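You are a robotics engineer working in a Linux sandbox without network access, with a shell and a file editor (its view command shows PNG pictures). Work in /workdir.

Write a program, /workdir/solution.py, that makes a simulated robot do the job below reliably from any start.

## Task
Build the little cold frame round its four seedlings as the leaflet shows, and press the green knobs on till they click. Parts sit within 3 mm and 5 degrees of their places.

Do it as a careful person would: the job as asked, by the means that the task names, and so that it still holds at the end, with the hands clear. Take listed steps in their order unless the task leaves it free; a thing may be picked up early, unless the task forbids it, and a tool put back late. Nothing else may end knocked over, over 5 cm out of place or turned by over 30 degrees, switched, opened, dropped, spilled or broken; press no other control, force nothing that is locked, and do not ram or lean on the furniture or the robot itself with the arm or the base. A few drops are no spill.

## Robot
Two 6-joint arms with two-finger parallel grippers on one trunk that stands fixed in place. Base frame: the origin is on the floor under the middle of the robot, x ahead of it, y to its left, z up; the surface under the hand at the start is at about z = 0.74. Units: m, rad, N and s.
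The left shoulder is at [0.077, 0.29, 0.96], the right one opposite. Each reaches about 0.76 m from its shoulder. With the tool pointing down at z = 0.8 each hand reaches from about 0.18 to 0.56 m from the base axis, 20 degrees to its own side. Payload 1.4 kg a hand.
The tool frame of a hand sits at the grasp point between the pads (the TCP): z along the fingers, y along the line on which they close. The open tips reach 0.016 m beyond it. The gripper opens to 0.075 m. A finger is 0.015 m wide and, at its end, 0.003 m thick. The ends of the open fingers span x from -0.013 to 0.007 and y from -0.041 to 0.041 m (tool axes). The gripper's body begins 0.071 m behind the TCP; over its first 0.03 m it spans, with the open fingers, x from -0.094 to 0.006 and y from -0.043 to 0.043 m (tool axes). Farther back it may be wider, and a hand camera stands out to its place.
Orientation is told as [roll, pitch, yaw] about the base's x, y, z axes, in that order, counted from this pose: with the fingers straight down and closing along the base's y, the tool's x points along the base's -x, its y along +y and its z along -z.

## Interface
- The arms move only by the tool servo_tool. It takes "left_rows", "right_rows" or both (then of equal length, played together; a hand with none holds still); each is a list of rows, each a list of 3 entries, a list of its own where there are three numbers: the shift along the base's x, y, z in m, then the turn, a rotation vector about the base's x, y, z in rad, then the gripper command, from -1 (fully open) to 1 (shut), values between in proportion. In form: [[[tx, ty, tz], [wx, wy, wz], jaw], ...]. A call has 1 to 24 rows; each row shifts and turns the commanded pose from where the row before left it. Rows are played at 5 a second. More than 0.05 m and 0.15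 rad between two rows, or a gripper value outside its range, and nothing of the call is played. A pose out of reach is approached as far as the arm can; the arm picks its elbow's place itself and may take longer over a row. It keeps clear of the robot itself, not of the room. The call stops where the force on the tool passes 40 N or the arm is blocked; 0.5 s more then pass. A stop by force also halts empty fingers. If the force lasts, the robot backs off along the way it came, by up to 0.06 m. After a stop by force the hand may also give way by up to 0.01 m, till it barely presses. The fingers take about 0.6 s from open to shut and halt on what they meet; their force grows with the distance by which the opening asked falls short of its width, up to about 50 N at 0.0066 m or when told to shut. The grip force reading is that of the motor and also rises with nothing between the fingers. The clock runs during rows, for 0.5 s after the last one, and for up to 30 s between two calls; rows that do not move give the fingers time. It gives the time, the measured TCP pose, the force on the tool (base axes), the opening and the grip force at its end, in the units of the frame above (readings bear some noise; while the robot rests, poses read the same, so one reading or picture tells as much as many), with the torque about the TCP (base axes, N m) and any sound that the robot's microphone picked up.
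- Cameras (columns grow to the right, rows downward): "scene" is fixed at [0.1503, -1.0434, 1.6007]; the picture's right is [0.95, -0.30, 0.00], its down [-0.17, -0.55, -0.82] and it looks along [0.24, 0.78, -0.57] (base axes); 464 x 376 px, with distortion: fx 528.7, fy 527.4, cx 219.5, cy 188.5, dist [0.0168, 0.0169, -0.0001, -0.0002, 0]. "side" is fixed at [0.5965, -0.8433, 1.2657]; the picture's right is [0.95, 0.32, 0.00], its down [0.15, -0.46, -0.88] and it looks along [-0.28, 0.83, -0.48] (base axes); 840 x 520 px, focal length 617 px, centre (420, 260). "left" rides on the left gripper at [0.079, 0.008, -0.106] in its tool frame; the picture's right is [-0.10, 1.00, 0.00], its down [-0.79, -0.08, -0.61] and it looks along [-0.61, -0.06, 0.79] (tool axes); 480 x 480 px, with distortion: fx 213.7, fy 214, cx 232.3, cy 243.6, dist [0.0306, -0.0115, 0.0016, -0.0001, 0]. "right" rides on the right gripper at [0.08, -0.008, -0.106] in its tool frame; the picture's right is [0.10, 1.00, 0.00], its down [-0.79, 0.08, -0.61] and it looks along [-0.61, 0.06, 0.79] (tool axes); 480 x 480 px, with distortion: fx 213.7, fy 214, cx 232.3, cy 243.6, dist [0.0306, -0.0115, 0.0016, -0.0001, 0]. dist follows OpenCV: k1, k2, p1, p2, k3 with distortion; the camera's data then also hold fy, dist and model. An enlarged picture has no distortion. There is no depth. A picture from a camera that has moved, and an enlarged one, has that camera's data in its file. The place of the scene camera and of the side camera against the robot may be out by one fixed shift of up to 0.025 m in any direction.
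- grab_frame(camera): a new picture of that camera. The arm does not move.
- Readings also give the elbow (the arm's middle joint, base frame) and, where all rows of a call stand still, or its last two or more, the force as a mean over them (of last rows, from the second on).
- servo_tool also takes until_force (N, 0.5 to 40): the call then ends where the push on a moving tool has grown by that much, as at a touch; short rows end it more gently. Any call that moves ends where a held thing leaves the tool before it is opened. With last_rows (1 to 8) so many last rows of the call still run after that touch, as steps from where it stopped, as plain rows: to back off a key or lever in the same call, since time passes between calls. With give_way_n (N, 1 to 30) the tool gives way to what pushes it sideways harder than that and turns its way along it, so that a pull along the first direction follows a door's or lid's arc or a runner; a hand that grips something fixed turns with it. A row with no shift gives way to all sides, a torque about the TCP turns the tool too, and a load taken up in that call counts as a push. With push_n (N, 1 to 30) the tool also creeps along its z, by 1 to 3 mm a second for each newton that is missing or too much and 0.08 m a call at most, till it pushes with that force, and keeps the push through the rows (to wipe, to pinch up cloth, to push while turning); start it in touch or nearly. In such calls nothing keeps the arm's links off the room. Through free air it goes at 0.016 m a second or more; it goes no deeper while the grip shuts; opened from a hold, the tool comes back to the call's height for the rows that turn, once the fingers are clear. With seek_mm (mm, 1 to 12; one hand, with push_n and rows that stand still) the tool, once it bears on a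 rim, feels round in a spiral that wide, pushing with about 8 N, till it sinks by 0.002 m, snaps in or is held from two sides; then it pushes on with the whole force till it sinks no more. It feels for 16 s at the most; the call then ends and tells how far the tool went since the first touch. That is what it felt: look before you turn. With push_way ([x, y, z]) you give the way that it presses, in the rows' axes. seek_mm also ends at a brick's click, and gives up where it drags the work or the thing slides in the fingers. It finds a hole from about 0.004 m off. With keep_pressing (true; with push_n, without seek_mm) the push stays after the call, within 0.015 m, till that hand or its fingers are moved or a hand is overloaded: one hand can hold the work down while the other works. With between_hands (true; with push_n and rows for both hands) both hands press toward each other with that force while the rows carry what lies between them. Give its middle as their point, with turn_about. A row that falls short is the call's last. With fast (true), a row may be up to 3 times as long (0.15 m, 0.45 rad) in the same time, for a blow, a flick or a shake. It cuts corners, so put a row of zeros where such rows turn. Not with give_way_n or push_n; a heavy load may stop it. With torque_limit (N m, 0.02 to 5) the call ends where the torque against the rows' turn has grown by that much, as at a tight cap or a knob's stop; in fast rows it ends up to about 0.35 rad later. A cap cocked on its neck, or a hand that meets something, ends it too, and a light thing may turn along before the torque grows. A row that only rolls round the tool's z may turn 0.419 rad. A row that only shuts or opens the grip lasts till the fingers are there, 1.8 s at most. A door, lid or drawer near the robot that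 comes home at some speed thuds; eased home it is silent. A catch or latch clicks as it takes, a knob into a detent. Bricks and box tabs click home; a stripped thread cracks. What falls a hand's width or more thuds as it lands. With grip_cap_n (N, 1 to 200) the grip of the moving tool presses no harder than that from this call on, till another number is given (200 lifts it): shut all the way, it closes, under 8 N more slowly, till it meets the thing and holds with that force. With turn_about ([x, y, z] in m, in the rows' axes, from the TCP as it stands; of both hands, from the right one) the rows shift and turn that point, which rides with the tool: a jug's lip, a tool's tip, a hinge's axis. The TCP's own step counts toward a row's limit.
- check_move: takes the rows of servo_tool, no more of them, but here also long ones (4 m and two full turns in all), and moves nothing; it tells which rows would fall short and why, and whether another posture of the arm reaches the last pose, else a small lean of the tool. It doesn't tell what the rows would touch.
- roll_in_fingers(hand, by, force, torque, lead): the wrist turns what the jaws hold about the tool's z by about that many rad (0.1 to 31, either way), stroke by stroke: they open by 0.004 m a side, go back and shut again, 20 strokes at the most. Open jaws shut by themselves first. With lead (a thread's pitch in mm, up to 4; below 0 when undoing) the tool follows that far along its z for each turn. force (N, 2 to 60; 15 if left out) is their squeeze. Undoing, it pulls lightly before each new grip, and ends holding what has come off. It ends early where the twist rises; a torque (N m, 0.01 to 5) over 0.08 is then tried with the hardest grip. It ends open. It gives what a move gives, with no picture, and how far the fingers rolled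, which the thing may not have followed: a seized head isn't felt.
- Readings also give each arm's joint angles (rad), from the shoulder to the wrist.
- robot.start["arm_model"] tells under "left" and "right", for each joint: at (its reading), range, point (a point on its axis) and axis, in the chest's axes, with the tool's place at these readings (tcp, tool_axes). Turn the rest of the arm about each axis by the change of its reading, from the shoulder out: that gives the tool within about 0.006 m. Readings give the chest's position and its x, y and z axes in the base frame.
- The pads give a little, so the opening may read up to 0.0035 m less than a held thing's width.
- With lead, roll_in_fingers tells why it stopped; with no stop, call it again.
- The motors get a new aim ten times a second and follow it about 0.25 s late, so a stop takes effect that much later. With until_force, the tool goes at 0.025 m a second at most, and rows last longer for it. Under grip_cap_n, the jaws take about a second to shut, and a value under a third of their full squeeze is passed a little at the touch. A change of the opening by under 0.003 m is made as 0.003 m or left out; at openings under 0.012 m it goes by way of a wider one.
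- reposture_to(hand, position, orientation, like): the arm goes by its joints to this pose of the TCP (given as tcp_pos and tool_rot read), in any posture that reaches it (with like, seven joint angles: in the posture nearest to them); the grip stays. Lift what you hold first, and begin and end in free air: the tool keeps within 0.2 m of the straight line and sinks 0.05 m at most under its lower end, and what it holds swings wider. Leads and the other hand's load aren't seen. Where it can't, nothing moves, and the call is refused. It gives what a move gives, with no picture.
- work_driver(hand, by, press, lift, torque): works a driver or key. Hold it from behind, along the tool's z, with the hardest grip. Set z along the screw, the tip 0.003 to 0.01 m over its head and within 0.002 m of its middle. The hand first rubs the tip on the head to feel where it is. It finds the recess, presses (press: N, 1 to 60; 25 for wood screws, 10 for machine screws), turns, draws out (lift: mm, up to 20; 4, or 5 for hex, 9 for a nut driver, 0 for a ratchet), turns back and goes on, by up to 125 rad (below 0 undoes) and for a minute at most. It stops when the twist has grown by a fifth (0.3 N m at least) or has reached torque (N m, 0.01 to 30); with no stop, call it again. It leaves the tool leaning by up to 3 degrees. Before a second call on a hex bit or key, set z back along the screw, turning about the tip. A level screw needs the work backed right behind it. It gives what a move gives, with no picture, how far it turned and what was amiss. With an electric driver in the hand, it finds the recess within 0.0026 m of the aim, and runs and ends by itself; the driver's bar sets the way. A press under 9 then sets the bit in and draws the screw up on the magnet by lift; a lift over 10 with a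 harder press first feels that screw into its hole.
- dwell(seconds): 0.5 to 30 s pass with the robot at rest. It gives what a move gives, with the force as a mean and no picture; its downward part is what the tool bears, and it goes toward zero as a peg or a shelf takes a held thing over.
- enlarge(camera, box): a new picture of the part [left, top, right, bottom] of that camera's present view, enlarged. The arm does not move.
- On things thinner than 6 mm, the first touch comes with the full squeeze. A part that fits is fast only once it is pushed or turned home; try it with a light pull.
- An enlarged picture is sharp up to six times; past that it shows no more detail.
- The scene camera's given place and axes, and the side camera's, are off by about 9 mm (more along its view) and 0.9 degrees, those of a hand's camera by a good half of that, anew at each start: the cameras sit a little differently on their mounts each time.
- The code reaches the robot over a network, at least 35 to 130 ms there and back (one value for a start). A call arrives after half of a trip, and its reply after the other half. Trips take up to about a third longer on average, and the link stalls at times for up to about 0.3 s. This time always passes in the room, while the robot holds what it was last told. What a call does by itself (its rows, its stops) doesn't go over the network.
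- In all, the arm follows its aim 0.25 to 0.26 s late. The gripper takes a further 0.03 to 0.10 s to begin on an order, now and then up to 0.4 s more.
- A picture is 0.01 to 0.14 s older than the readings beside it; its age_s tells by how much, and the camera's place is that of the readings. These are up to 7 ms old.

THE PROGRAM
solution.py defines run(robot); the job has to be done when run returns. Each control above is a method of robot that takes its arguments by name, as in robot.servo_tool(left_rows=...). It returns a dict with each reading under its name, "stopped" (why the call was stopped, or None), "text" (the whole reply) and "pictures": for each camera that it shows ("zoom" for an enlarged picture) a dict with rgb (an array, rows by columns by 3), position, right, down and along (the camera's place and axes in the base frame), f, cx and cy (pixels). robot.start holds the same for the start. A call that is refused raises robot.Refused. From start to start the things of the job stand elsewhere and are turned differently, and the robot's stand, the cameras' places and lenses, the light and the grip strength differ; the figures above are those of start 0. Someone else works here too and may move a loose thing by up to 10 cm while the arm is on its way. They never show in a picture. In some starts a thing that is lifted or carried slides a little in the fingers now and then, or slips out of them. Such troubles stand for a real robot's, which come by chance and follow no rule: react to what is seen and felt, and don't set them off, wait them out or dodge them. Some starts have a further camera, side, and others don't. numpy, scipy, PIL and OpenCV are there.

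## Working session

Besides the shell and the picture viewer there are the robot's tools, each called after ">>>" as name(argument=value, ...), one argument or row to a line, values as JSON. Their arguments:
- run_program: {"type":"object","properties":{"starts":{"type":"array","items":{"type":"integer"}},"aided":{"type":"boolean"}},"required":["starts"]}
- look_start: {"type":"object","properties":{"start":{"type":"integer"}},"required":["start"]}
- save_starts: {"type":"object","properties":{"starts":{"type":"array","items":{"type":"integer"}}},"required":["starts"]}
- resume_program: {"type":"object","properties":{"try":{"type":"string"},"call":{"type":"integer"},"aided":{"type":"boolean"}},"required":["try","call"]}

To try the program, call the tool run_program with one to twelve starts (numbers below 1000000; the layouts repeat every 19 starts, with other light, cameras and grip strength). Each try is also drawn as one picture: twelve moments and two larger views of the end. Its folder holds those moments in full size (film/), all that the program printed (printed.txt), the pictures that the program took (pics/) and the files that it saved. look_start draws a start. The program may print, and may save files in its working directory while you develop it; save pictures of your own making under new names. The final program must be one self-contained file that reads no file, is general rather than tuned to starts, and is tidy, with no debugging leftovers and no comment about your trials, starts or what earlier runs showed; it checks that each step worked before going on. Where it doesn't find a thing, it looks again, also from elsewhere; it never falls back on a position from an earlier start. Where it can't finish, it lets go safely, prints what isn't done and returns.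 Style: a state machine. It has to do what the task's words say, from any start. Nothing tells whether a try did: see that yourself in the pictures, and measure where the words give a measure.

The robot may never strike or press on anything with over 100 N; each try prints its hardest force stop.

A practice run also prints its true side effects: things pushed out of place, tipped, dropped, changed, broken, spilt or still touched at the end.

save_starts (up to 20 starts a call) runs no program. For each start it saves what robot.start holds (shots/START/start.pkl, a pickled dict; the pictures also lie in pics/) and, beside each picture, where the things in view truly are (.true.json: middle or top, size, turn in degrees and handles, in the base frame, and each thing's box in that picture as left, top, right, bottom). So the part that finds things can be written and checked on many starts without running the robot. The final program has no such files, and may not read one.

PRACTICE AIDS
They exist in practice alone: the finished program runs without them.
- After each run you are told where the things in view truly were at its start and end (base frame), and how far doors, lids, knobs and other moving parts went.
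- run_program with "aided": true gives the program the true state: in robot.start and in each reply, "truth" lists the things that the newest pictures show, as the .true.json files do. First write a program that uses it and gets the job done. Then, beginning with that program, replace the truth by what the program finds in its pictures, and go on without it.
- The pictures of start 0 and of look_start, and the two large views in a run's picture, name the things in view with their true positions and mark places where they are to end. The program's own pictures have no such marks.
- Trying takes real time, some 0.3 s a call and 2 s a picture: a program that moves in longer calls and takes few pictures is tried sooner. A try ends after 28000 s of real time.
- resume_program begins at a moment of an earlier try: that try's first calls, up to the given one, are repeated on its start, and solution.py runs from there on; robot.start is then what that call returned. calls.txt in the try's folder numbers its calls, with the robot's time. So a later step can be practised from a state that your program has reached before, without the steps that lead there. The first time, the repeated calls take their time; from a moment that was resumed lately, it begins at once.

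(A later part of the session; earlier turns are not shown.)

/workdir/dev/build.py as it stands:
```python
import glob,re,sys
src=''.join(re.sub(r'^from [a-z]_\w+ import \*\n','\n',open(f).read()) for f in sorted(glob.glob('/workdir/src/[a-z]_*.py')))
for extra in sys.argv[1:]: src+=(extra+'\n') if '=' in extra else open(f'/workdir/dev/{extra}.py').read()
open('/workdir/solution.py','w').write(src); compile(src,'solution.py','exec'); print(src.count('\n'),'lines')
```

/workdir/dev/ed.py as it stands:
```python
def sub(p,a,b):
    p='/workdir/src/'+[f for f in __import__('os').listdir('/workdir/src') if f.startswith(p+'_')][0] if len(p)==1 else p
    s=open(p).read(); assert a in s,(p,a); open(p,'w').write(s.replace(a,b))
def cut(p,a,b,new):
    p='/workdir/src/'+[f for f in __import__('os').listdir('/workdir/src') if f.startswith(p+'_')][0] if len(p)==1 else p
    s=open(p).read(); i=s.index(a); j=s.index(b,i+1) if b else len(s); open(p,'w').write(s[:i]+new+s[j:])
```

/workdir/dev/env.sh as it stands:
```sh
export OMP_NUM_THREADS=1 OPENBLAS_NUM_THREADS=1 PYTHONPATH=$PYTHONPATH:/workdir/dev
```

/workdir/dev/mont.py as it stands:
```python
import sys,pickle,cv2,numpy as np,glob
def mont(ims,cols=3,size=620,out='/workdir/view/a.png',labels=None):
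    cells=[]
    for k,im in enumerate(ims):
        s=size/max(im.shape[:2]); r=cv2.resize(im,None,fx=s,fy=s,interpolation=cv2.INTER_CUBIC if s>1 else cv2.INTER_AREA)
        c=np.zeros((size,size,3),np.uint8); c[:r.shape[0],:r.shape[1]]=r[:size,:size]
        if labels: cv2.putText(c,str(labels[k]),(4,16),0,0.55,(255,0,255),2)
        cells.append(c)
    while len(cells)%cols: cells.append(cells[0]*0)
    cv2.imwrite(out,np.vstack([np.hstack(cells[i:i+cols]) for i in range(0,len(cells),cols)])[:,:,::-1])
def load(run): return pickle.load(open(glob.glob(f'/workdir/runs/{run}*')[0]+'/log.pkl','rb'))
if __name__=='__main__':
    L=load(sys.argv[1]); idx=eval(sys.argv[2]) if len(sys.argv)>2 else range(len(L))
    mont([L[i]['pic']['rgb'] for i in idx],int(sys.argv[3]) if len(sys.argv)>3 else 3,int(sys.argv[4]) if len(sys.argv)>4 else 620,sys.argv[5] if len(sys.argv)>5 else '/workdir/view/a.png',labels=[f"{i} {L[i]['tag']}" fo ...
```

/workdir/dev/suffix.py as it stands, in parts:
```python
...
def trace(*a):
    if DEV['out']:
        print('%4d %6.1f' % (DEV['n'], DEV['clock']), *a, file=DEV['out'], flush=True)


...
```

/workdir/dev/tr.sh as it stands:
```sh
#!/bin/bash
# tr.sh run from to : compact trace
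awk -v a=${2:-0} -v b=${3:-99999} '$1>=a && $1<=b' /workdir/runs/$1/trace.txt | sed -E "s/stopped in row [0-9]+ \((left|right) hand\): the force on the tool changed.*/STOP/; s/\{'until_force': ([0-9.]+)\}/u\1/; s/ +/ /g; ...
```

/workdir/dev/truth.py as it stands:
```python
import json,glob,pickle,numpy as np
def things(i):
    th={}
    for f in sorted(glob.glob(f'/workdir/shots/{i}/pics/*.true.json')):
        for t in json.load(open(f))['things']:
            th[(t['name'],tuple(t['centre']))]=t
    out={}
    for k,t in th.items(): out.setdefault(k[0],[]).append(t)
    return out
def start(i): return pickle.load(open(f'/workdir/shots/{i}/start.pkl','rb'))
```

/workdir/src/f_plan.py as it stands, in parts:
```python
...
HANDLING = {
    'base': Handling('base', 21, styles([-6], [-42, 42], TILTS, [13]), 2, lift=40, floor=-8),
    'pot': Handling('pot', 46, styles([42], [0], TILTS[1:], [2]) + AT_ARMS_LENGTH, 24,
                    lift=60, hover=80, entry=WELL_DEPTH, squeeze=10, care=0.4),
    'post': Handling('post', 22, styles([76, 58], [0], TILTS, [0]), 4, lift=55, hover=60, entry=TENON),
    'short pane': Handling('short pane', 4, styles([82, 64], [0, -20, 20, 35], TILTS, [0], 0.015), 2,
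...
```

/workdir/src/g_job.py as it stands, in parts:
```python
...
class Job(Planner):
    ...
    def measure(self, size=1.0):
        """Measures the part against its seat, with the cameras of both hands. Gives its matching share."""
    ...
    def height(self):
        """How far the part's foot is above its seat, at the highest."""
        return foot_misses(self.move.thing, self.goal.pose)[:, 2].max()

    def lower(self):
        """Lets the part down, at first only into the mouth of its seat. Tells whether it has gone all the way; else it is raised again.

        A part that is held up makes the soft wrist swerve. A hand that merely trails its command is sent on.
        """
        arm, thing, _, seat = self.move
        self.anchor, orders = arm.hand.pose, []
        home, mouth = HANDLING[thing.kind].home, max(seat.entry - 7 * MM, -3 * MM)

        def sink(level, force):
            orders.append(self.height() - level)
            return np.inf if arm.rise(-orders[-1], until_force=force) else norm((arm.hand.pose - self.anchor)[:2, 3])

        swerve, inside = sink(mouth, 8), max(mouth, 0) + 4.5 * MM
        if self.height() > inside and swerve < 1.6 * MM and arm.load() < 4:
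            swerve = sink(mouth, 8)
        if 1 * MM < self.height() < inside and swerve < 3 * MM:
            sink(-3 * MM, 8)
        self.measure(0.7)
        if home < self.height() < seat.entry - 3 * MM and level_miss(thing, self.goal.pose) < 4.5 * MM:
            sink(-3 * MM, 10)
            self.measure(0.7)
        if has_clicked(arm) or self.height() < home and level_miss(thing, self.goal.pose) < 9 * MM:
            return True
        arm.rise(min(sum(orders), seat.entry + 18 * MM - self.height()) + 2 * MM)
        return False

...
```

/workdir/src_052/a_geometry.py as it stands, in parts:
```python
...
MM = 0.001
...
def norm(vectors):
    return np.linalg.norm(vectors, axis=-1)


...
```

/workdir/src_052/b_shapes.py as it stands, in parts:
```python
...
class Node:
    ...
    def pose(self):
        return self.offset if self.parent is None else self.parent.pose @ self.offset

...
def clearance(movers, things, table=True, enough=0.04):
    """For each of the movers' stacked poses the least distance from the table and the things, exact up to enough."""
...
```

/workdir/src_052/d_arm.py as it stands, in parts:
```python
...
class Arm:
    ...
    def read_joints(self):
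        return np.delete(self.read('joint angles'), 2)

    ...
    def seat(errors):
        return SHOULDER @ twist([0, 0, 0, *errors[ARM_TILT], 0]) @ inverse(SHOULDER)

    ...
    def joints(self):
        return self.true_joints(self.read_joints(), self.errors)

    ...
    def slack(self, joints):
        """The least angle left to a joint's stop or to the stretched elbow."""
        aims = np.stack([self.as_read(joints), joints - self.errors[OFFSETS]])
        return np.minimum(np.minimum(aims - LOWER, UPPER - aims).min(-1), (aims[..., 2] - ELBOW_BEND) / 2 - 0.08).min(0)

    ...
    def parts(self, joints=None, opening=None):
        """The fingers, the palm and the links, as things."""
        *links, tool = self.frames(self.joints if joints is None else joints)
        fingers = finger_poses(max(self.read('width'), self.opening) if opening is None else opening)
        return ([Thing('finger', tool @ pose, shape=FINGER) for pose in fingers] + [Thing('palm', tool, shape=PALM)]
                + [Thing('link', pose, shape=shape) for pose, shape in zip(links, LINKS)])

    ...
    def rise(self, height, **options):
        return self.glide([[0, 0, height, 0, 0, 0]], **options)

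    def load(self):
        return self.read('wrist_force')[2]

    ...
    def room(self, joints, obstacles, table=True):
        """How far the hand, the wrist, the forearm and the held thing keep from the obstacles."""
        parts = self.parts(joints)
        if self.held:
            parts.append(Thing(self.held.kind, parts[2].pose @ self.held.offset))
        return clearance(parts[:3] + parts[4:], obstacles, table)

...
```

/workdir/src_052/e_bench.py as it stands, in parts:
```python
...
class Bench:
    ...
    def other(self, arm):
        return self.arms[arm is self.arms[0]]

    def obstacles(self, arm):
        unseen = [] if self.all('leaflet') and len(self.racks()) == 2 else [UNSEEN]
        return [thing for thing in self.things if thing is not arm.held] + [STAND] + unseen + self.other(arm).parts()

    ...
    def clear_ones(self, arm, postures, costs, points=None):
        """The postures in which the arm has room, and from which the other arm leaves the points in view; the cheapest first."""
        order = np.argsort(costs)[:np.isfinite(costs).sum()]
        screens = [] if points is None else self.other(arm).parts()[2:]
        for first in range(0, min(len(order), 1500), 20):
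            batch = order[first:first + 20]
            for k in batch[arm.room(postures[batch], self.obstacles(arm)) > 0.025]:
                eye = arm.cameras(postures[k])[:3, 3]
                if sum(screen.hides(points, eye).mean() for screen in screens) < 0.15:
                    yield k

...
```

```bash
cd /workdir/dev; . ./env.sh; W=170 bash tr.sh 057_start131 791 800; grep "STATE grasp\|TROUBLE\|seek\|snap\|thud" ../runs/057_start131/trace.txt | cut -c1-120; python sp.py '057*'
```

```text
791 STATE recover
792 r 1 rows {} at [546.4, -20.2, 902.7] F [-0.5, 0.2, -0.9] w 19.7 g 51.0 
795 r 2 rows u6 at [540.1, -333.5, 760.7] F [-1.8, 0.3, 3.1] w 19.7 g 50.6 STOP
796 r 1 rows {} at [539.7, -331.9, 760.1] F [0.0, 0.3, -0.4] w 37.7 g 0.1 
797 STATE choose mem 151
797 STATE survey
 825  881.9   seek knob True [ 540.86 -332.94  740.  ] lean 0 False
 825  881.9 STATE grasp left knob [311.79 112.42 740.  ] to [389. 149. 871.] tilt 0
 853  921.5     l 3 rows {} at [389.8, 150.6, 889.1] F [0.8, -1.2, 13.7] w 20.1 g 51.5  [('heard', 'snap')]
 858  925.2 STATE grasp left knob [330.22 -59.57 738.3 ] to [518. 171. 871.] tilt 20
 936  991.6 STATE grasp left knob [518.16 170.8  871.9 ] to [518. 170. 871.] tilt 20
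 948 1008.5     l 3 rows {} at [515.2, 171.7, 886.6] F [-0.8, 0.3, 12.6] w 20.1 g 50.8  [('heard', 'snap')]
 951 1012.0 STATE grasp right knob [ 532.36 -178.06  740.  ] to [548. -16. 870.] tilt 30
1020 1076.1     r 4 rows {} at [547.5, -18.8, 888.5] F [-1.9, -1.6, 17.5] w 19.7 g 51.5  [('heard', 'snap')]
1027 1082.7 STATE grasp right knob [ 540.86 -332.94  740.  ] to [421. -38. 870.] tilt 20
1103 1156.4     r 3 rows {} at [420.7, -38.2, 894.2] F [0.7, 0.1, 21.0] w 19.7 g 51.4  [('heard', 'snap')]
1110 1162.4 STATE grasp left lid [ 362.37 -225.67  740.  ] to [462. 110. 865.] tilt 40
1146 1204.1 STATE grasp right lid [ 414.83 -122.39  740.  ] to [476.  23. 865.] tilt 40
131 965 right knob 30 | off z15 u8(3.4,-6.3,F7) u8(4.3,-0.1,F0) =z8.6 m2.2 P(8.8,8.7,F1) | off z14 u8(3.2,-4.9,F6) =z9.3 m0.8 | off z16 u8(1.1,0.0,F4) =z9.6 m2.0 P(2.5,6.4,F-0) | off z16 u8(0.6,-11.1,F1) u8(3.8,-3.6,F5) =z0.9 m1.8
131 1050 right knob 20 | off z14 u8(0.4,-1.0,F0) =z13.7 m2.0 P(0.7,2.0,F0) | off z16 u8(1.1,-1.5,F-0) =z14.4 m1.9 P(0.9,-0.2,F1) | off z14 u8(0.8,-6.7,F1) u8(0.9,-4.3,F2) =z3.1 m0.9
```

```bash
cd /workdir/dev; . ./env.sh; W=130 bash tr.sh 057_start131 872 936 | grep -v " fit " | cut -c1-110; W=130 bash tr.sh 057_start131 1055 1100 | grep -v " fit " | cut -c1-110
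```

```text
874 STATE insert
876 JUMP 19 measure knob [0.55 0.86 0.51 0. 0. 0.64 0. ] 1.1/6.1 [518.65 169.57 912.86] [-0.16 0.07 0.98]
876 off [ 0.42 -0.43 41.77] [-4.08 -9.5 -0.58] miss 0.6
877 l 4 rows u10 at [515.4, 170.4, 903.6] F [0.9, 0.2, 1.0] w 20.1 g 51.4 
878 l 1 rows u10 at [515.3, 170.4, 903.5] F [0.6, 0.3, 0.2] w 20.1 g 51.2 
879 l 1 rows u10 at [515.3, 170.4, 903.5] F [0.8, -0.6, -0.3] w 20.1 g 50.6 
880 l 1 rows u10 at [515.3, 170.4, 903.5] F [0.5, -0.5, -0.2] w 20.1 g 50.8 
882 off [-1.38 1.11 13.59] [-0.92 -2.99 0.14] miss 1.8
883 l 1 rows u10 at [515.3, 170.4, 903.5] F [0.2, 0.2, 0.4] w 20.1 g 50.8 
884 l 1 rows u10 at [515.3, 170.4, 903.5] F [0.7, 0.0, -0.4] w 20.1 g 51.0 
885 l 1 rows u10 at [515.3, 170.4, 903.5] F [0.1, -0.8, -0.4] w 20.1 g 51.0 
886 l 1 rows u10 at [515.3, 170.4, 903.5] F [0.7, 0.2, 0.8] w 20.1 g 50.8 
888 off [-1.39 1.14 13.92] [-1.06 -4.63 0.14] miss 1.8
889 l 1 rows u10 at [515.3, 170.4, 903.5] F [1.4, 0.2, 1.1] w 20.1 g 51.2 
890 l 1 rows u10 at [515.3, 170.4, 903.5] F [1.0, -0.9, -0.4] w 20.1 g 51.4 
891 l 1 rows u10 at [515.3, 170.4, 903.5] F [0.8, -0.6, -0.2] w 20.1 g 51.4 
892 l 1 rows u10 at [515.3, 170.4, 903.5] F [0.9, -0.3, 1.2] w 20.1 g 51.0 
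894 off [-1.59 1.24 14.27] [-0.97 -5.28 0.12] miss 2.0
895 l 2 rows u10 at [515.3, 170.4, 903.5] F [1.2, 0.3, 1.2] w 20.1 g 50.8 
896 l 1 rows u10 at [515.3, 170.4, 903.5] F [-0.1, -0.5, 1.1] w 20.1 g 51.1 
897 l 1 rows u10 at [515.3, 170.4, 903.5] F [0.9, 0.7, 0.4] w 20.1 g 51.1 
898 l 1 rows u10 at [515.3, 170.4, 903.5] F [0.5, -0.9, 1.7] w 20.1 g 51.6 
900 off [-1.44 1.21 14.18] [-1.01 -5.76 0.1 ] miss 1.9
901 l 2 rows u10 at [515.3, 170.4, 903.5] F [0.4, -0.7, 0.4] w 20.1 g 51.1 
902 l 1 rows u10 at [515.3, 170.4, 903.5] F [1.1, -0.4, 0.6] w 20.1 g 51.3 
903 l 1 rows u10 at [515.3, 170.4, 903.5] F [0.2, -0.3, 0.1] w 20.1 g 51.0 
904 l 1 rows u10 at [515.3, 170.4, 903.5] F [0.5, 0.5, 0.7] w 20.1 g 51.1 
906 off [-1.62 1.26 14.47] [-1.23 -6.53 0.1 ] miss 2.0
907 l 2 rows u10 at [515.3, 170.4, 903.5] F [1.5, -0.1, 0.3] w 20.1 g 51.3 
908 l 1 rows u10 at [515.3, 170.4, 903.5] F [1.3, -0.8, 1.4] w 20.1 g 51.1 
909 l 1 rows u10 at [515.3, 170.4, 903.5] F [1.0, -0.5, 0.0] w 20.1 g 51.7 
910 l 1 rows u10 at [515.3, 170.4, 903.5] F [0.2, 0.4, 0.6] w 20.1 g 51.3 
912 off [-1.6 1.33 14.5 ] [-1.18 -6.98 0.11] miss 2.1
913 l 2 rows u10 at [515.3, 170.4, 903.5] F [-0.4, -1.1, -0.3] w 20.1 g 51.2 
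914 l 1 rows u10 at [515.3, 170.4, 903.5] F [0.1, 0.0, 1.0] w 20.1 g 51.2 
915 l 1 rows u10 at [515.3, 170.4, 903.5] F [0.4, -0.1, 1.1] w 20.1 g 50.9 
916 l 1 rows u10 at [515.3, 170.4, 903.5] F [0.7, 0.0, 0.4] w 20.1 g 51.0 
918 off [-1.55 1.27 14.41] [-1.03 -6.7 0.13] miss 2.0
919 l 1 rows u8 at [516.9, 169.6, 892.7] F [0.3, 0.0, 1.4] w 20.1 g 51.2 
920 l 1 rows u8 at [517.0, 169.9, 892.6] F [0.9, 0.2, 0.5] w 20.1 g 51.3 
922 off [0.24 0.6 3.11] [-1.77 -7.85 0.11] miss 0.6
922 STATE press
923 l 3 rows {} at [517.0, 169.9, 892.6] F [0.1, 0.0, 0.4] w 20.1 g 51.0 
924 l 3 rows {} at [517.0, 169.9, 892.6] F [0.3, -0.8, 1.1] w 20.1 g 51.2 
925 l 3 rows {} at [517.0, 169.9, 892.6] F [1.1, 0.7, 1.8] w 20.1 g 51.4 
926 l 3 rows {} at [517.0, 169.9, 892.6] F [0.3, 0.6, 1.6] w 20.1 g 51.3 
927 l 3 rows {} at [517.0, 169.9, 892.6] F [0.4, 0.1, 1.3] w 20.1 g 51.0 
928 l 3 rows {} at [517.0, 169.9, 892.6] F [-0.1, 0.9, 1.8] w 20.1 g 51.3 
929 l 3 rows {} at [517.0, 169.9, 892.6] F [0.5, -0.7, 0.6] w 20.1 g 51.1 
930 l 3 rows {} at [517.0, 169.9, 892.6] F [0.4, -0.1, 0.3] w 20.1 g 51.0 
931 l 3 rows {} at [517.0, 169.9, 892.6] F [0.0, 0.6, 1.4] w 20.1 g 51.3 
932 l 3 rows {} at [517.0, 169.9, 892.6] F [0.9, -0.1, 1.6] w 20.1 g 51.3 
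932 STATE release
933 l 1 rows {} at [517.0, 169.8, 892.6] F [-1.3, 0.0, 0.0] w 28.2 g 0.0 
934 STATE verify
936 off [-0.14 0.56 0.81] [-0.34 -0.61 -0. ] miss 0.6
936 STATE choose mem 334
936 STATE grasp left knob [518.16 170.8 871.9 ] to [518. 170. 871.] tilt 20
1055 r 1 rows u10 at [422.0, -39.5, 912.0] F [-0.6, -1.7, -0.5] w 19.7 g 51.6 
1057 off [ 0.37 -1.17 16.07] [ 0.88 -0.63 -0.24] miss 1.2
1058 r 1 rows u10 at [423.1, -37.0, 910.1] F [-1.9, -2.4, -0.7] w 19.7 g 51.1 
1059 r 1 rows u10 at [421.5, -38.2, 908.8] F [1.6, 0.5, 1.6] w 19.7 g 51.1 
1060 r 1 rows u10 at [422.0, -38.8, 909.5] F [-0.7, -1.2, -0.7] w 19.7 g 51.2 
1062 off [ 1.61 -0.65 12.36] [ 0.38 0.06 -0.25] miss 1.7
1063 r 1 rows u10 at [419.8, -38.2, 910.5] F [0.8, 0.2, -0.4] w 19.7 g 51.3 
1065 off [-1.22 -1.03 13.75] [ 0.84 -0.88 -0.03] miss 1.6
1066 r 1 rows u8 at [419.5, -38.0, 909.5] F [-2.3, -1.5, 0.3] w 19.7 g 50.9 STOP
1068 off [-1.8 -0.93 13.73] [ 1.23 -1.71 -0. ] miss 2.0
1071 off [-0.92 -0.51 24.08] [ 1.15 -0.96 0.2 ] miss 1.0
1072 r 1 rows u10 at [420.1, -37.7, 911.5] F [0.1, -0.5, 0.4] w 19.7 g 50.9 
1073 r 1 rows u10 at [423.0, -36.7, 910.4] F [-3.8, -2.8, -0.2] w 19.7 g 51.8 
1074 r 1 rows u10 at [422.7, -36.2, 910.7] F [1.0, 0.3, 0.1] w 19.7 g 51.5 
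1075 r 1 rows u10 at [422.3, -36.1, 910.6] F [1.3, 1.2, 0.5] w 19.7 g 50.7 
1077 off [ 1.11 1.09 13.98] [ 0.82 -1.1 0.12] miss 1.6
1078 r 1 rows u10 at [420.6, -37.4, 911.0] F [-2.0, -1.2, -0.2] w 19.7 g 51.4 
1079 r 1 rows u10 at [420.6, -37.4, 911.1] F [-1.8, -1.0, -0.5] w 19.7 g 50.9 
1080 r 1 rows u10 at [421.4, -37.0, 911.1] F [-0.8, -0.7, -0.9] w 19.7 g 50.7 
1082 off [-0.95 -0.03 15.54] [-0.53 0.16 -0.03] miss 1.0
1083 r 1 rows u8 at [420.5, -37.7, 909.6] F [-2.1, -1.3, -0.1] w 19.7 g 50.5 STOP
1085 off [-1.8 -0.67 14.39] [-0.02 -0.77 -0.09] miss 1.9
1088 off [-0.54 0.25 26.23] [-0.79 0.74 0.04] miss 0.6
1089 r 2 rows u10 at [419.6, -37.8, 909.4] F [1.9, 1.4, 0.9] w 19.7 g 51.2 
1090 r 1 rows u10 at [420.9, -37.6, 908.9] F [-0.5, -0.7, -0.8] w 19.7 g 51.2 
1092 off [-1.97 0.27 13.05] [-0.91 0.49 0.12] miss 2.0
1093 r 1 rows u10 at [422.6, -38.8, 910.0] F [1.7, 1.0, 0.2] w 19.7 g 51.1 
1095 off [-0.42 -0.68 13.77] [-0.62 -0.38 0.02] miss 0.8
1096 r 1 rows u8 at [423.4, -39.0, 903.3] F [0.6, 0.5, 1.1] w 19.7 g 50.8 
1097 r 1 rows u8 at [423.7, -38.1, 899.0] F [-2.1, -0.7, 2.5] w 19.7 g 50.8 STOP
1099 off [0.91 0.25 3.06] [ 0.81 -2.22 -0.19] miss 0.9
1099 STATE press
1100 r 3 rows {} at [423.3, -38.1, 898.7] F [-1.4, -2.2, 2.5] w 19.7 g 51.0 
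```

```bash
cd /workdir/dev; . ./env.sh; cat util.py | head -30; cat > t1.py <<'E'
from util import *
for n in (874,922,932):
    j=load(f'/workdir/runs/057_start131/snaps/{n}.pkl')[2]
    a,b=j.arms
    print(n,a.read_joints().round(2),b.read_joints().round(2),'slack',a.slack(a.joints).round(2),'room',a.room(a.joints[None],b.parts(),False),b.room(b.joints[None],a.parts(),False), b.hand.pose[:3,3].round(3))
    print(np.array([[clearance([p],[q],table=False)[0]*1000 for q in b.parts()] for p in a.parts()]).round())
E
python t1.py; grep "^\(87[7-9]\|88[0-6]\) " ../runs/057_start131/glides.txt
```

```text
import sys,time,glob,pickle; sys.path.insert(0,'/workdir/src')
import importlib,os
_last=sorted(glob.glob('/workdir/src/[a-z]_*.py'))[-1]
globals().update({k:v for k,v in vars(importlib.import_module(os.path.basename(_last)[:-3])).items() if not k.startswith('__')})
from mont import mont
import truth
exec(open('/workdir/dev/suffix.py').read())
def log(run):
    f=open(glob.glob(f'/workdir/runs/{run}')[0]+'/log.pkl','rb'); L=[]
    while True:
        try: L.append(pickle.load(f))
        except EOFError: return L
def data(run): return pickle.load(open(glob.glob(f'/workdir/runs/{run}')[0]+'/data.pkl','rb'))
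def loadfit(run,k):
    fr,th,vs,ot=load(f'/workdir/runs/{run}/fits/{k:04d}.pkl')
    for v in vs: v.rgb=v.picture['rgb'].astype(np.float32)
    return fr,th,vs,ot
def crop(view,points,size=620,things=(),others=(),pad=8):
    p=view.project(np.array(points))[0]; c=(p.min(0)+p.max(0))/2; h=np.ptp(p,axis=0).max()/2+pad; s=size/(2*h)
    M=np.array([[s,0,(h-c[0])*s],[0,s,(h-c[1])*s]]); im=cv2.warpAffine(view.picture['rgb'],M,(size,size),flags=cv2.INTER_CUBIC)
    for k,t in enumerate(things):
        e=visible_edges(t,view,others)
        for q in view.project(carry(t.pose,e[:,:3]))[0]:
            cv2.circle(im,tuple(np.clip((M@np.r_[q,1])*8,-1e5,1e5).astype(int)),8,(255,0,255) if k==0 else (0,90,255),-1,cv2.LINE_AA,3)
    return im
def rectify(view,pose,xr,zr,y=0,res=8):
    X,Z=np.meshgrid(np.arange(xr[0],xr[1],1/res),np.arange(zr[1],zr[0],-1/res))
    p=view.project(carry(pose,np.stack([X,0*X+y,Z],-1).reshape(-1,3)*MM))[0].reshape(X.shape+(2,)).astype(np.float32)
    im=cv2.remap(view.picture['rgb'],p,None,cv2.INTER_CUBIC)
    for x in range(int(xr[0])//10*10,int(xr[1]),10): cv2.line(im,(int((x-xr[0])*res),0),(int((x-xr[0])*res),14),(255,0,0)); cv2.putText(im,str(x),(int((x-xr[0])*res),26),0,.4,(255,0,0))
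874 [ 0.28  0.7   1.07  1.06  1.53 -0.11] [ 1.    0.4   1.29  0.76  1.52 -0.4 ] slack 0.33 room [0.01] [0.03] [0.33 0.11 1.01]
[[40. 40. 40. 40. 40. 40.]
 [40. 40. 40. 40. 40. 40.]
 [40. 40. 40. 40. 40. 40.]
 [40. 40. 40. 40. 40. 40.]
 [10. 11. 28. 40. 40. 31.]
 [40. 40. 40. 40. 40. 40.]]
922 [ 0.28  0.92  0.81  1.25  1.56 -0.1 ] [ 1.    0.4   1.29  0.76  1.52 -0.4 ] slack 0.21 room [0.01] [0.02] [0.33 0.11 1.02]
[[40. 40. 40. 40. 40. 40.]
 [40. 40. 40. 40. 40. 40.]
 [40. 40. 40. 40. 40. 40.]
 [ 8. 17. 22. 40. 40. 40.]
 [11. 11. 20. 40. 40. 40.]
 [40. 40. 40. 40. 40. 40.]]
932 [ 0.28  0.92  0.81  1.25  1.56 -0.1 ] [ 1.    0.4   1.29  0.76  1.52 -0.4 ] slack 0.21 room [0.01] [0.02] [0.33 0.11 1.02]
[[40. 40. 40. 40. 40. 40.]
 [40. 40. 40. 40. 40. 40.]
 [40. 40. 40. 40. 40. 40.]
 [ 8. 17. 22. 40. 40. 40.]
 [11. 11. 20. 40. 40. 40.]
 [40. 40. 40. 40. 40. 40.]]
877 -1 0 2.51 -0.85 -27.08 71.29 165.85 10.12 1.82 1.43 -27.03 65.48 146.57 16.3
878 -1 0 0.48 -1.6 -0.02 3.64 13.67 -4.16 0.0 0.0 0.0 -0.0 -0.0 -0.0
879 -1 0 0.48 -1.6 -0.02 3.64 13.67 -4.16 0.0 0.0 0.0 -0.0 -0.0 -0.0
880 -1 0 0.48 -1.6 -0.02 3.64 13.67 -4.16 0.0 0.0 0.0 -0.0 -0.0 -0.0
883 -1 0 2.07 -1.29 0.87 15.99 52.21 -2.38 0.0 0.0 0.0 -0.0 -0.0 -0.0
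884 -1 0 1.45 -0.91 0.35 11.19 36.55 -1.67 0.0 0.0 0.0 -0.0 -0.0 -0.0
885 -1 0 1.45 -0.91 0.35 11.19 36.55 -1.67 0.0 0.0 0.0 -0.0 -0.0 -0.0
886 -1 0 1.45 -0.91 0.35 11.19 36.55 -1.67 0.0 0.0 0.0 -0.0 -0.0 -0.0
```

```bash
cd /workdir/dev; . ./env.sh; grep -n "def clearance" -A16 ../src/b_shapes.py; cat > fz.py <<'E'
from util import *
for d in sorted(glob.glob('/workdir/runs/'+sys.argv[1])):
    if not os.path.exists(d+'/glides.txt'): continue
    g=np.loadtxt(d+'/glides.txt'); k=(norm(g[:,3:6])>1.5)&(abs(g[:,9:15]).max(1)<0.02)
    rooms=[]
    for l in open(d+'/trace.txt'):
        if 'STATE release' in l or 'STATE insert' in l:
            j=load(f'{d}/snaps/{l.split()[0]}.pkl')[2]; a=j.move.arm; b=j.other(a)
            r=b.room(b.joints[None],a.parts(),False)[0]*1000, a.room(a.joints[None],b.parts(),False)[0]*1000
            if r[0]<39: rooms.append('%s%s:%.0f/%.0f'%(l.split()[3][0],l.split()[0],*r))
    print(os.path.basename(d),g[k,0].astype(int),rooms)
E
python fz.py '05*'
```

```text
289:def clearance(movers, things, table=True, enough=0.04):
290-    """For each of the movers' stacked poses the least distance from the table and the things, exact up to enough."""
291-    least, boxes = enough, [(thing, thing.corners().min(0) - enough, thing.corners().max(0) + enough) for thing in things]
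292-    for mover in movers:
293-        poses = mover.pose.reshape(-1, 4, 4)
294-        points = poses[:, :3, :3] @ mover.shape.skin.T + poses[:, :3, 3:]
295-        lows, highs = points.min(2), points.max(2)
296-        least = np.minimum(least, lows[:, 2] - TABLE * table)
297-        for thing, low, high in boxes:
298-            close = np.flatnonzero(((highs > low) & (lows < high)).all(1))
299-            if len(close):
300-                rows, columns = np.nonzero(((points[close] > low[:, None]) & (points[close] < high[:, None])).all(1))
301-                inside = carry(inverse(thing.pose), points[close[rows], :, columns])
302-                np.minimum.at(least, close[rows], thing.shape.distance(inside))
303-    return least
052_start121 [] ['i73:38/40', 'r85:30/26', 'r194:37/40', 'i254:26/34', 'r271:18/21', 'i287:26/16', 'r298:21/13', 'i409:33/14', 'r424:29/22', 'i442:38/40', 'i595:30/24', 'r614:30/23', 'i636:26/30', 'r659:25/32', 'i709:36/40', 'r724:38/20']
052_start122 [] ['r229:39/19', 'i281:28/25', 'r293:29/21', 'i392:36/40', 'i686:32/20', 'r704:29/18']
052_start124 [] ['i217:32/15', 'r229:30/20', 'i458:29/40', 'r468:35/40', 'i948:30/14', 'r958:36/19']
052_start130 [] ['r334:21/30', 'i427:26/24', 'r437:26/25', 'i540:38/40', 'r772:16/10', 'i793:34/25', 'r806:34/24', 'r844:34/30', 'i857:26/20', 'r868:22/25']
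052_start131 [] ['i111:34/37', 'r216:33/29', 'i370:25/37', 'r412:26/27', 'i907:38/29', 'r922:38/28']
052_start132 [] ['i95:27/21', 'i297:34/13', 'r307:34/14', 'i599:28/20', 'r609:30/23', 'r712:37/33']
052_start133 [] ['i300:23/11', 'r330:24/10', 'i407:26/29', 'r422:23/19', 'i680:34/26', 'r709:34/27', 'i845:34/25', 'r856:32/24', 'i872:36/19', 'r894:37/13']
052_start99 [] ['i163:31/40', 'r187:32/40', 'i262:28/33', 'r274:30/22', 'i289:26/22', 'i356:30/13', 'r368:29/11', 'i438:32/27', 'i582:27/21', 'i616:35/20', 'i901:27/21', 'r911:27/20']
057_start131 [878 879 880 883 884 885 886 889 890 891 892 895 896 897 898 901 902 903 904 907 908 909 910 913 914 915 916] ['r854:39/33', 'i874:27/10', 'r932:23/11', 'r1023:28/17', 'i1050:26/15', 'r1106:22/18', 'i1125:35/28', 'r1142:37/39']
```

```bash
cd /workdir/dev; . ./env.sh; python - <<'E'
from ed import *
cut('g','        self.anchor, orders = arm.hand.pose, []','        self.measure(0.7)','''        self.anchor, orders = arm.hand.pose, []
        home, mouth = HANDLING[thing.kind].home, max(seat.entry - 7 * MM, -3 * MM)
        inside = max(mouth, 0) + 4.5 * MM

        def sink(level, force):
            orders.append(self.height() - level)
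            return arm.rise(-orders[-1], until_force=force), norm((arm.hand.pose - self.anchor)[:2, 3])

        stop, swerve = sink(mouth, 8)
        if self.height() > inside and swerve < 1.6 * MM and arm.load() < 4:
            stop, swerve = sink(mouth, 8)
        if not stop and 1 * MM < self.height() < inside and swerve < 3 * MM:
            sink(-3 * MM, 8)
''')
sub('e','''            for k in batch[arm.room(postures[batch], self.obstacles(arm)) > 0.025]:
''','''            apart = arm.room(postures[batch], self.other(arm).parts(), table=False) > 0.035
            for k in batch[apart & (arm.room(postures[batch], self.obstacles(arm)) > 0.025)]:
''')
E
W=130 bash tr.sh 057_start131 970 1020 | grep -v " fit " | cut -c1-110 | grep -A4 -B1 u8
```

```text
977 off [-1.12 0.18 15.39] [-0.41 0.38 0.04] miss 1.1
978 r 1 rows u8 at [547.2, -17.0, 903.5] F [1.1, 0.3, 6.7] w 20.1 g 51.2 
979 r 1 rows u8 at [551.3, -15.6, 903.4] F [-2.8, -1.3, 0.5] w 19.7 g 50.8 STOP
981 off [2.1 0.75 8.59] [-0.22 -0.15 -1.34] miss 2.2
984 off [ 6.32 3.25 28.72] [ 0.05 -1.39 -0.61] miss 7.1
985 r 2 rows u10 at [543.6, -19.9, 912.1] F [0.8, 0.3, 0.7] w 19.7 g 50.9 
986 r 1 rows u10 at [544.8, -19.6, 909.3] F [-3.2, -1.6, -0.5] w 19.7 g 50.7 
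--
994 off [-0.24 -0.28 14.49] [ 0.07 0.08 -0.03] miss 0.4
995 r 1 rows u8 at [550.2, -19.6, 903.6] F [0.6, 1.6, 6.4] w 19.7 g 50.8 
997 off [-0.43 -0.69 9.33] [ 0.17 0.27 -0.67] miss 0.8
1000 off [-0.36 -1.2 16.13] [-0.8 1.07 -0.09] miss 1.3
1001 r 1 rows u8 at [549.1, -19.9, 903.6] F [-0.5, 0.5, 4.4] w 19.7 g 51.2 
1003 off [-1.11 -1.71 9.6 ] [-0.71 1.43 -0.74] miss 2.0
1007 off [-0.64 -1.36 17.74] [-0.37 -0.18 -0.01] miss 1.5
1008 r 1 rows u10 at [546.8, -20.9, 910.0] F [-1.9, 0.0, -0.2] w 19.7 g 51.3 
1009 r 1 rows u10 at [546.8, -20.7, 909.4] F [-0.5, -0.2, 0.4] w 19.7 g 51.4 
--
1012 off [ 0.11 -0.55 15.88] [-0.63 0.62 0.09] miss 0.6
1013 r 1 rows u8 at [548.6, -20.4, 898.2] F [-0.5, 0.2, 1.0] w 19.7 g 50.5 
1014 r 1 rows u8 at [551.8, -18.4, 894.6] F [1.0, 0.3, 5.0] w 19.7 g 50.4 
1016 off [1.74 0.36 0.93] [-0.25 1.26 -0.27] miss 1.8
1016 STATE press
1017 r 3 rows {} at [551.3, -18.0, 894.5] F [1.1, 0.0, 6.7] w 19.7 g 51.1 
1018 r 4 rows {} at [549.1, -19.1, 892.9] F [-2.3, -2.0, 7.4] w 19.7 g 51.1 
```

```bash
cd /workdir/dev; . ./env.sh; rm -rf ../runs/057*; cat a3.py; (time python a3.py 052_start131 052_start130 052_start99 052_start121 > /tmp/a.txt 2>&1 &  python a3.py 052_start122 052_start124 052_start132 052_start133 > /tmp/b.txt 2>&1; wait); cat /tmp/a.txt /tmp/b.txt | cut -c1-600
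```

```text
from util import *
import sys
# offline plan of the whole job from the survey of a real run
for run in sys.argv[1:]:
    np.random.seed(0)
    fs=sorted(glob.glob(f'/workdir/runs/{run}/snaps/*.pkl'),key=lambda p:int(os.path.basename(p)[:-4]))
    name,n,b=next(x for x in map(load,fs) if x[0]=='grasp'); fresh=Job(type('R',(),dict(start=truth.start(0))))
    for k,v in vars(fresh).items(): b.__dict__.setdefault(k,v)
    b.lay_out_seats(); b.shifts.clear(); out=[]; t0=time.time(); last=None
    for _ in range(40):
        kind=next((k for k in b.seats if b.free_seats(k)),None)
        if not kind: break
        if kind!=last: out.append('|'+kind[:4]); last=kind
        try:
            m=b.plan_slide(kind)
            if m and not isinstance(m.seat,Seat):
                t=m.thing.parent or m.thing; st=step_between(t.pose,m.seat.pose); b.shifts[t]+=1; home=b.home(t)
                out.append('[%s %.0f %.0f %.0f]'%(t.kind[:4],st[0]*1e3,st[1]*1e3,st[5]/DEG)); L=norm(st[:3]); tr=.1*L if t.kind=='base' else min(L,.013 if abs(st[5])<.02 else np.random.uniform(0,.011)); t.offset=stepped(t.pose,np.r_[st[:3]*(1-tr/(L+1e-9)),st[3:5],st[5]-np.clip(st[5],-.03,.03)])@shift(np.random.normal(0,.004)*(t.kind!='base')); b.ways_home[t]=inverse(t.pose)@home; continue
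            m=m or b.plan_clearing() or b.plan_move(kind)
        except Trouble as e: out.append('FAIL '+str(e)); Saver(open('/tmp/fail.pkl','wb')).dump(b); break
        H=HANDLING[m.thing.kind]; tool=standing(m.thing.pose)@m.grasp
        c=rate(m.arm,tool[None],H.lift,H.width+.016,b.fixtures(m.thing))[0]
        angles=np.array(H.turns)*2*np.pi/H.grasps.shape[1]; cs=rate(m.arm,m.seat.pose@turn('z',angles)@m.grasp,m.seat.hover,H.width+.006,b.fixtures(m.thing))
        final=m.seat in b.seats[kind]
        out.append('%s%s%.0f%s'%('' if final else 'RELAY' if m.thing.kind==kind else 'CLEAR',m.arm.name[0],180-lean(tool)/DEG,':%.1f/%.1f'%(c,cs.min()) if max(c,cs.min())>2 else ''))
        m.thing.parent,m.thing.offset=m.seat.parent,m.seat.offset
        if final: m.seat.part=m.thing
    print(run[4:],b.stray(b.all('pane rack')[0],b.all('pane rack')[0].pose),' '.join(out),'%.0fs'%(time.time()-t0),flush=True)
start131 [0.04 0.86] |pot [base -28 -3 9] CLEARl0 CLEARr20 r30 r30 l50 r20 |post RELAYr40 r20 RELAYr40 l40:0.1/2.0 r60 r40 |shor [pane 0 0 25] l40 l20 |long l40 l30 |fram l20 |knob l20 r30 l0 r20 |lid l40 r40 26s
start130 [0. 0.] |pot CLEARl0 CLEARl0 r30 r20 r20 r20 |post r50 r40 r10 r20 |shor l40 l20 |long l30 l10 |fram l10 |knob r30 l20 r20 l20 |lid r30 r20 20s
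start99 [0.04 0.86] |pot [base -39 21 0] CLEARr0 CLEARl20 r20 r20 r40 r30 |post r40 r10 r20 r30 |shor [pane 0 0 25] RELAYl20 r50 l20 |long l40 l30 |fram l30 |knob l40 r30 l20 r30 |lid r30 r20 23s
start121 [0. 0.] |pot l40 r20 r20 r40 |post r40 r10 r10 r20 |shor l20 l20 |long l20 l10 |fram l0 |knob l30 l30 r30 l20 |lid r20 r20 9s
start122 [0.07 0.57] |pot CLEARl20 r40 r30 l20 r40 |post r50 l40:1.8/3.0 r20 l40 |shor [pane 0 0 -17] l20 l20 |long l40:0.3/2.1 l30 |fram l20 |knob l20 l20 l20 l0 |lid l20 l30 18s
start124 [0.48 0.86] |pot [base -15 -13 9] CLEARl0 CLEARl30 r40 l30 r30 r30 |post r50 RELAYr40 l10 r40 l40 |shor [pane -28 2 -25] l20 l20 |long l40 l20 |fram l20 |knob l30 l20 l20 l20 |lid l20 l30 24s
start132 [0.07 0.86] |pot CLEARl0 l40 l30 r30 r50 |post r50 RELAYr20 l10 l40 r30 |shor [pane 0 0 -25] l20 l20 |long l30 l20 |fram l20 |knob l20 l20 l30 l30 |lid l20 r40 15s
start133 [0.81 0.86] |pot CLEARr30 r20 r40 r20 r50 |post l30 r30 r30 r10 |shor [pane -41 10 -25] l30 l20 |long l30 l20 |fram l20 |knob r30 l20 r20 l20 |lid l20 r20 15s
real	1m19.233s
user	1m15.736s
sys	0m2.609s
```

```bash
cd /workdir/dev; . ./env.sh; for r in ../runs/052*; do echo $r $(grep "STATE grasp" $r/trace.txt | awk '{print $6}' | sed -n '1,/pot/p' | tr '\n' ' '); done; python build.py suffix; rm -rf ../runs/052_start13[01]/{pics,fits,film}; du -sh /workdir
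```

```text
../runs/052_start121 pot pot
../runs/052_start122 knob pot
../runs/052_start124 base knob knob pot
../runs/052_start130 knob pot
../runs/052_start131 base knob pot
../runs/052_start132 knob pot
../runs/052_start133 knob pot
../runs/052_start99 base knob knob pot
2514 lines
229M	/workdir
```

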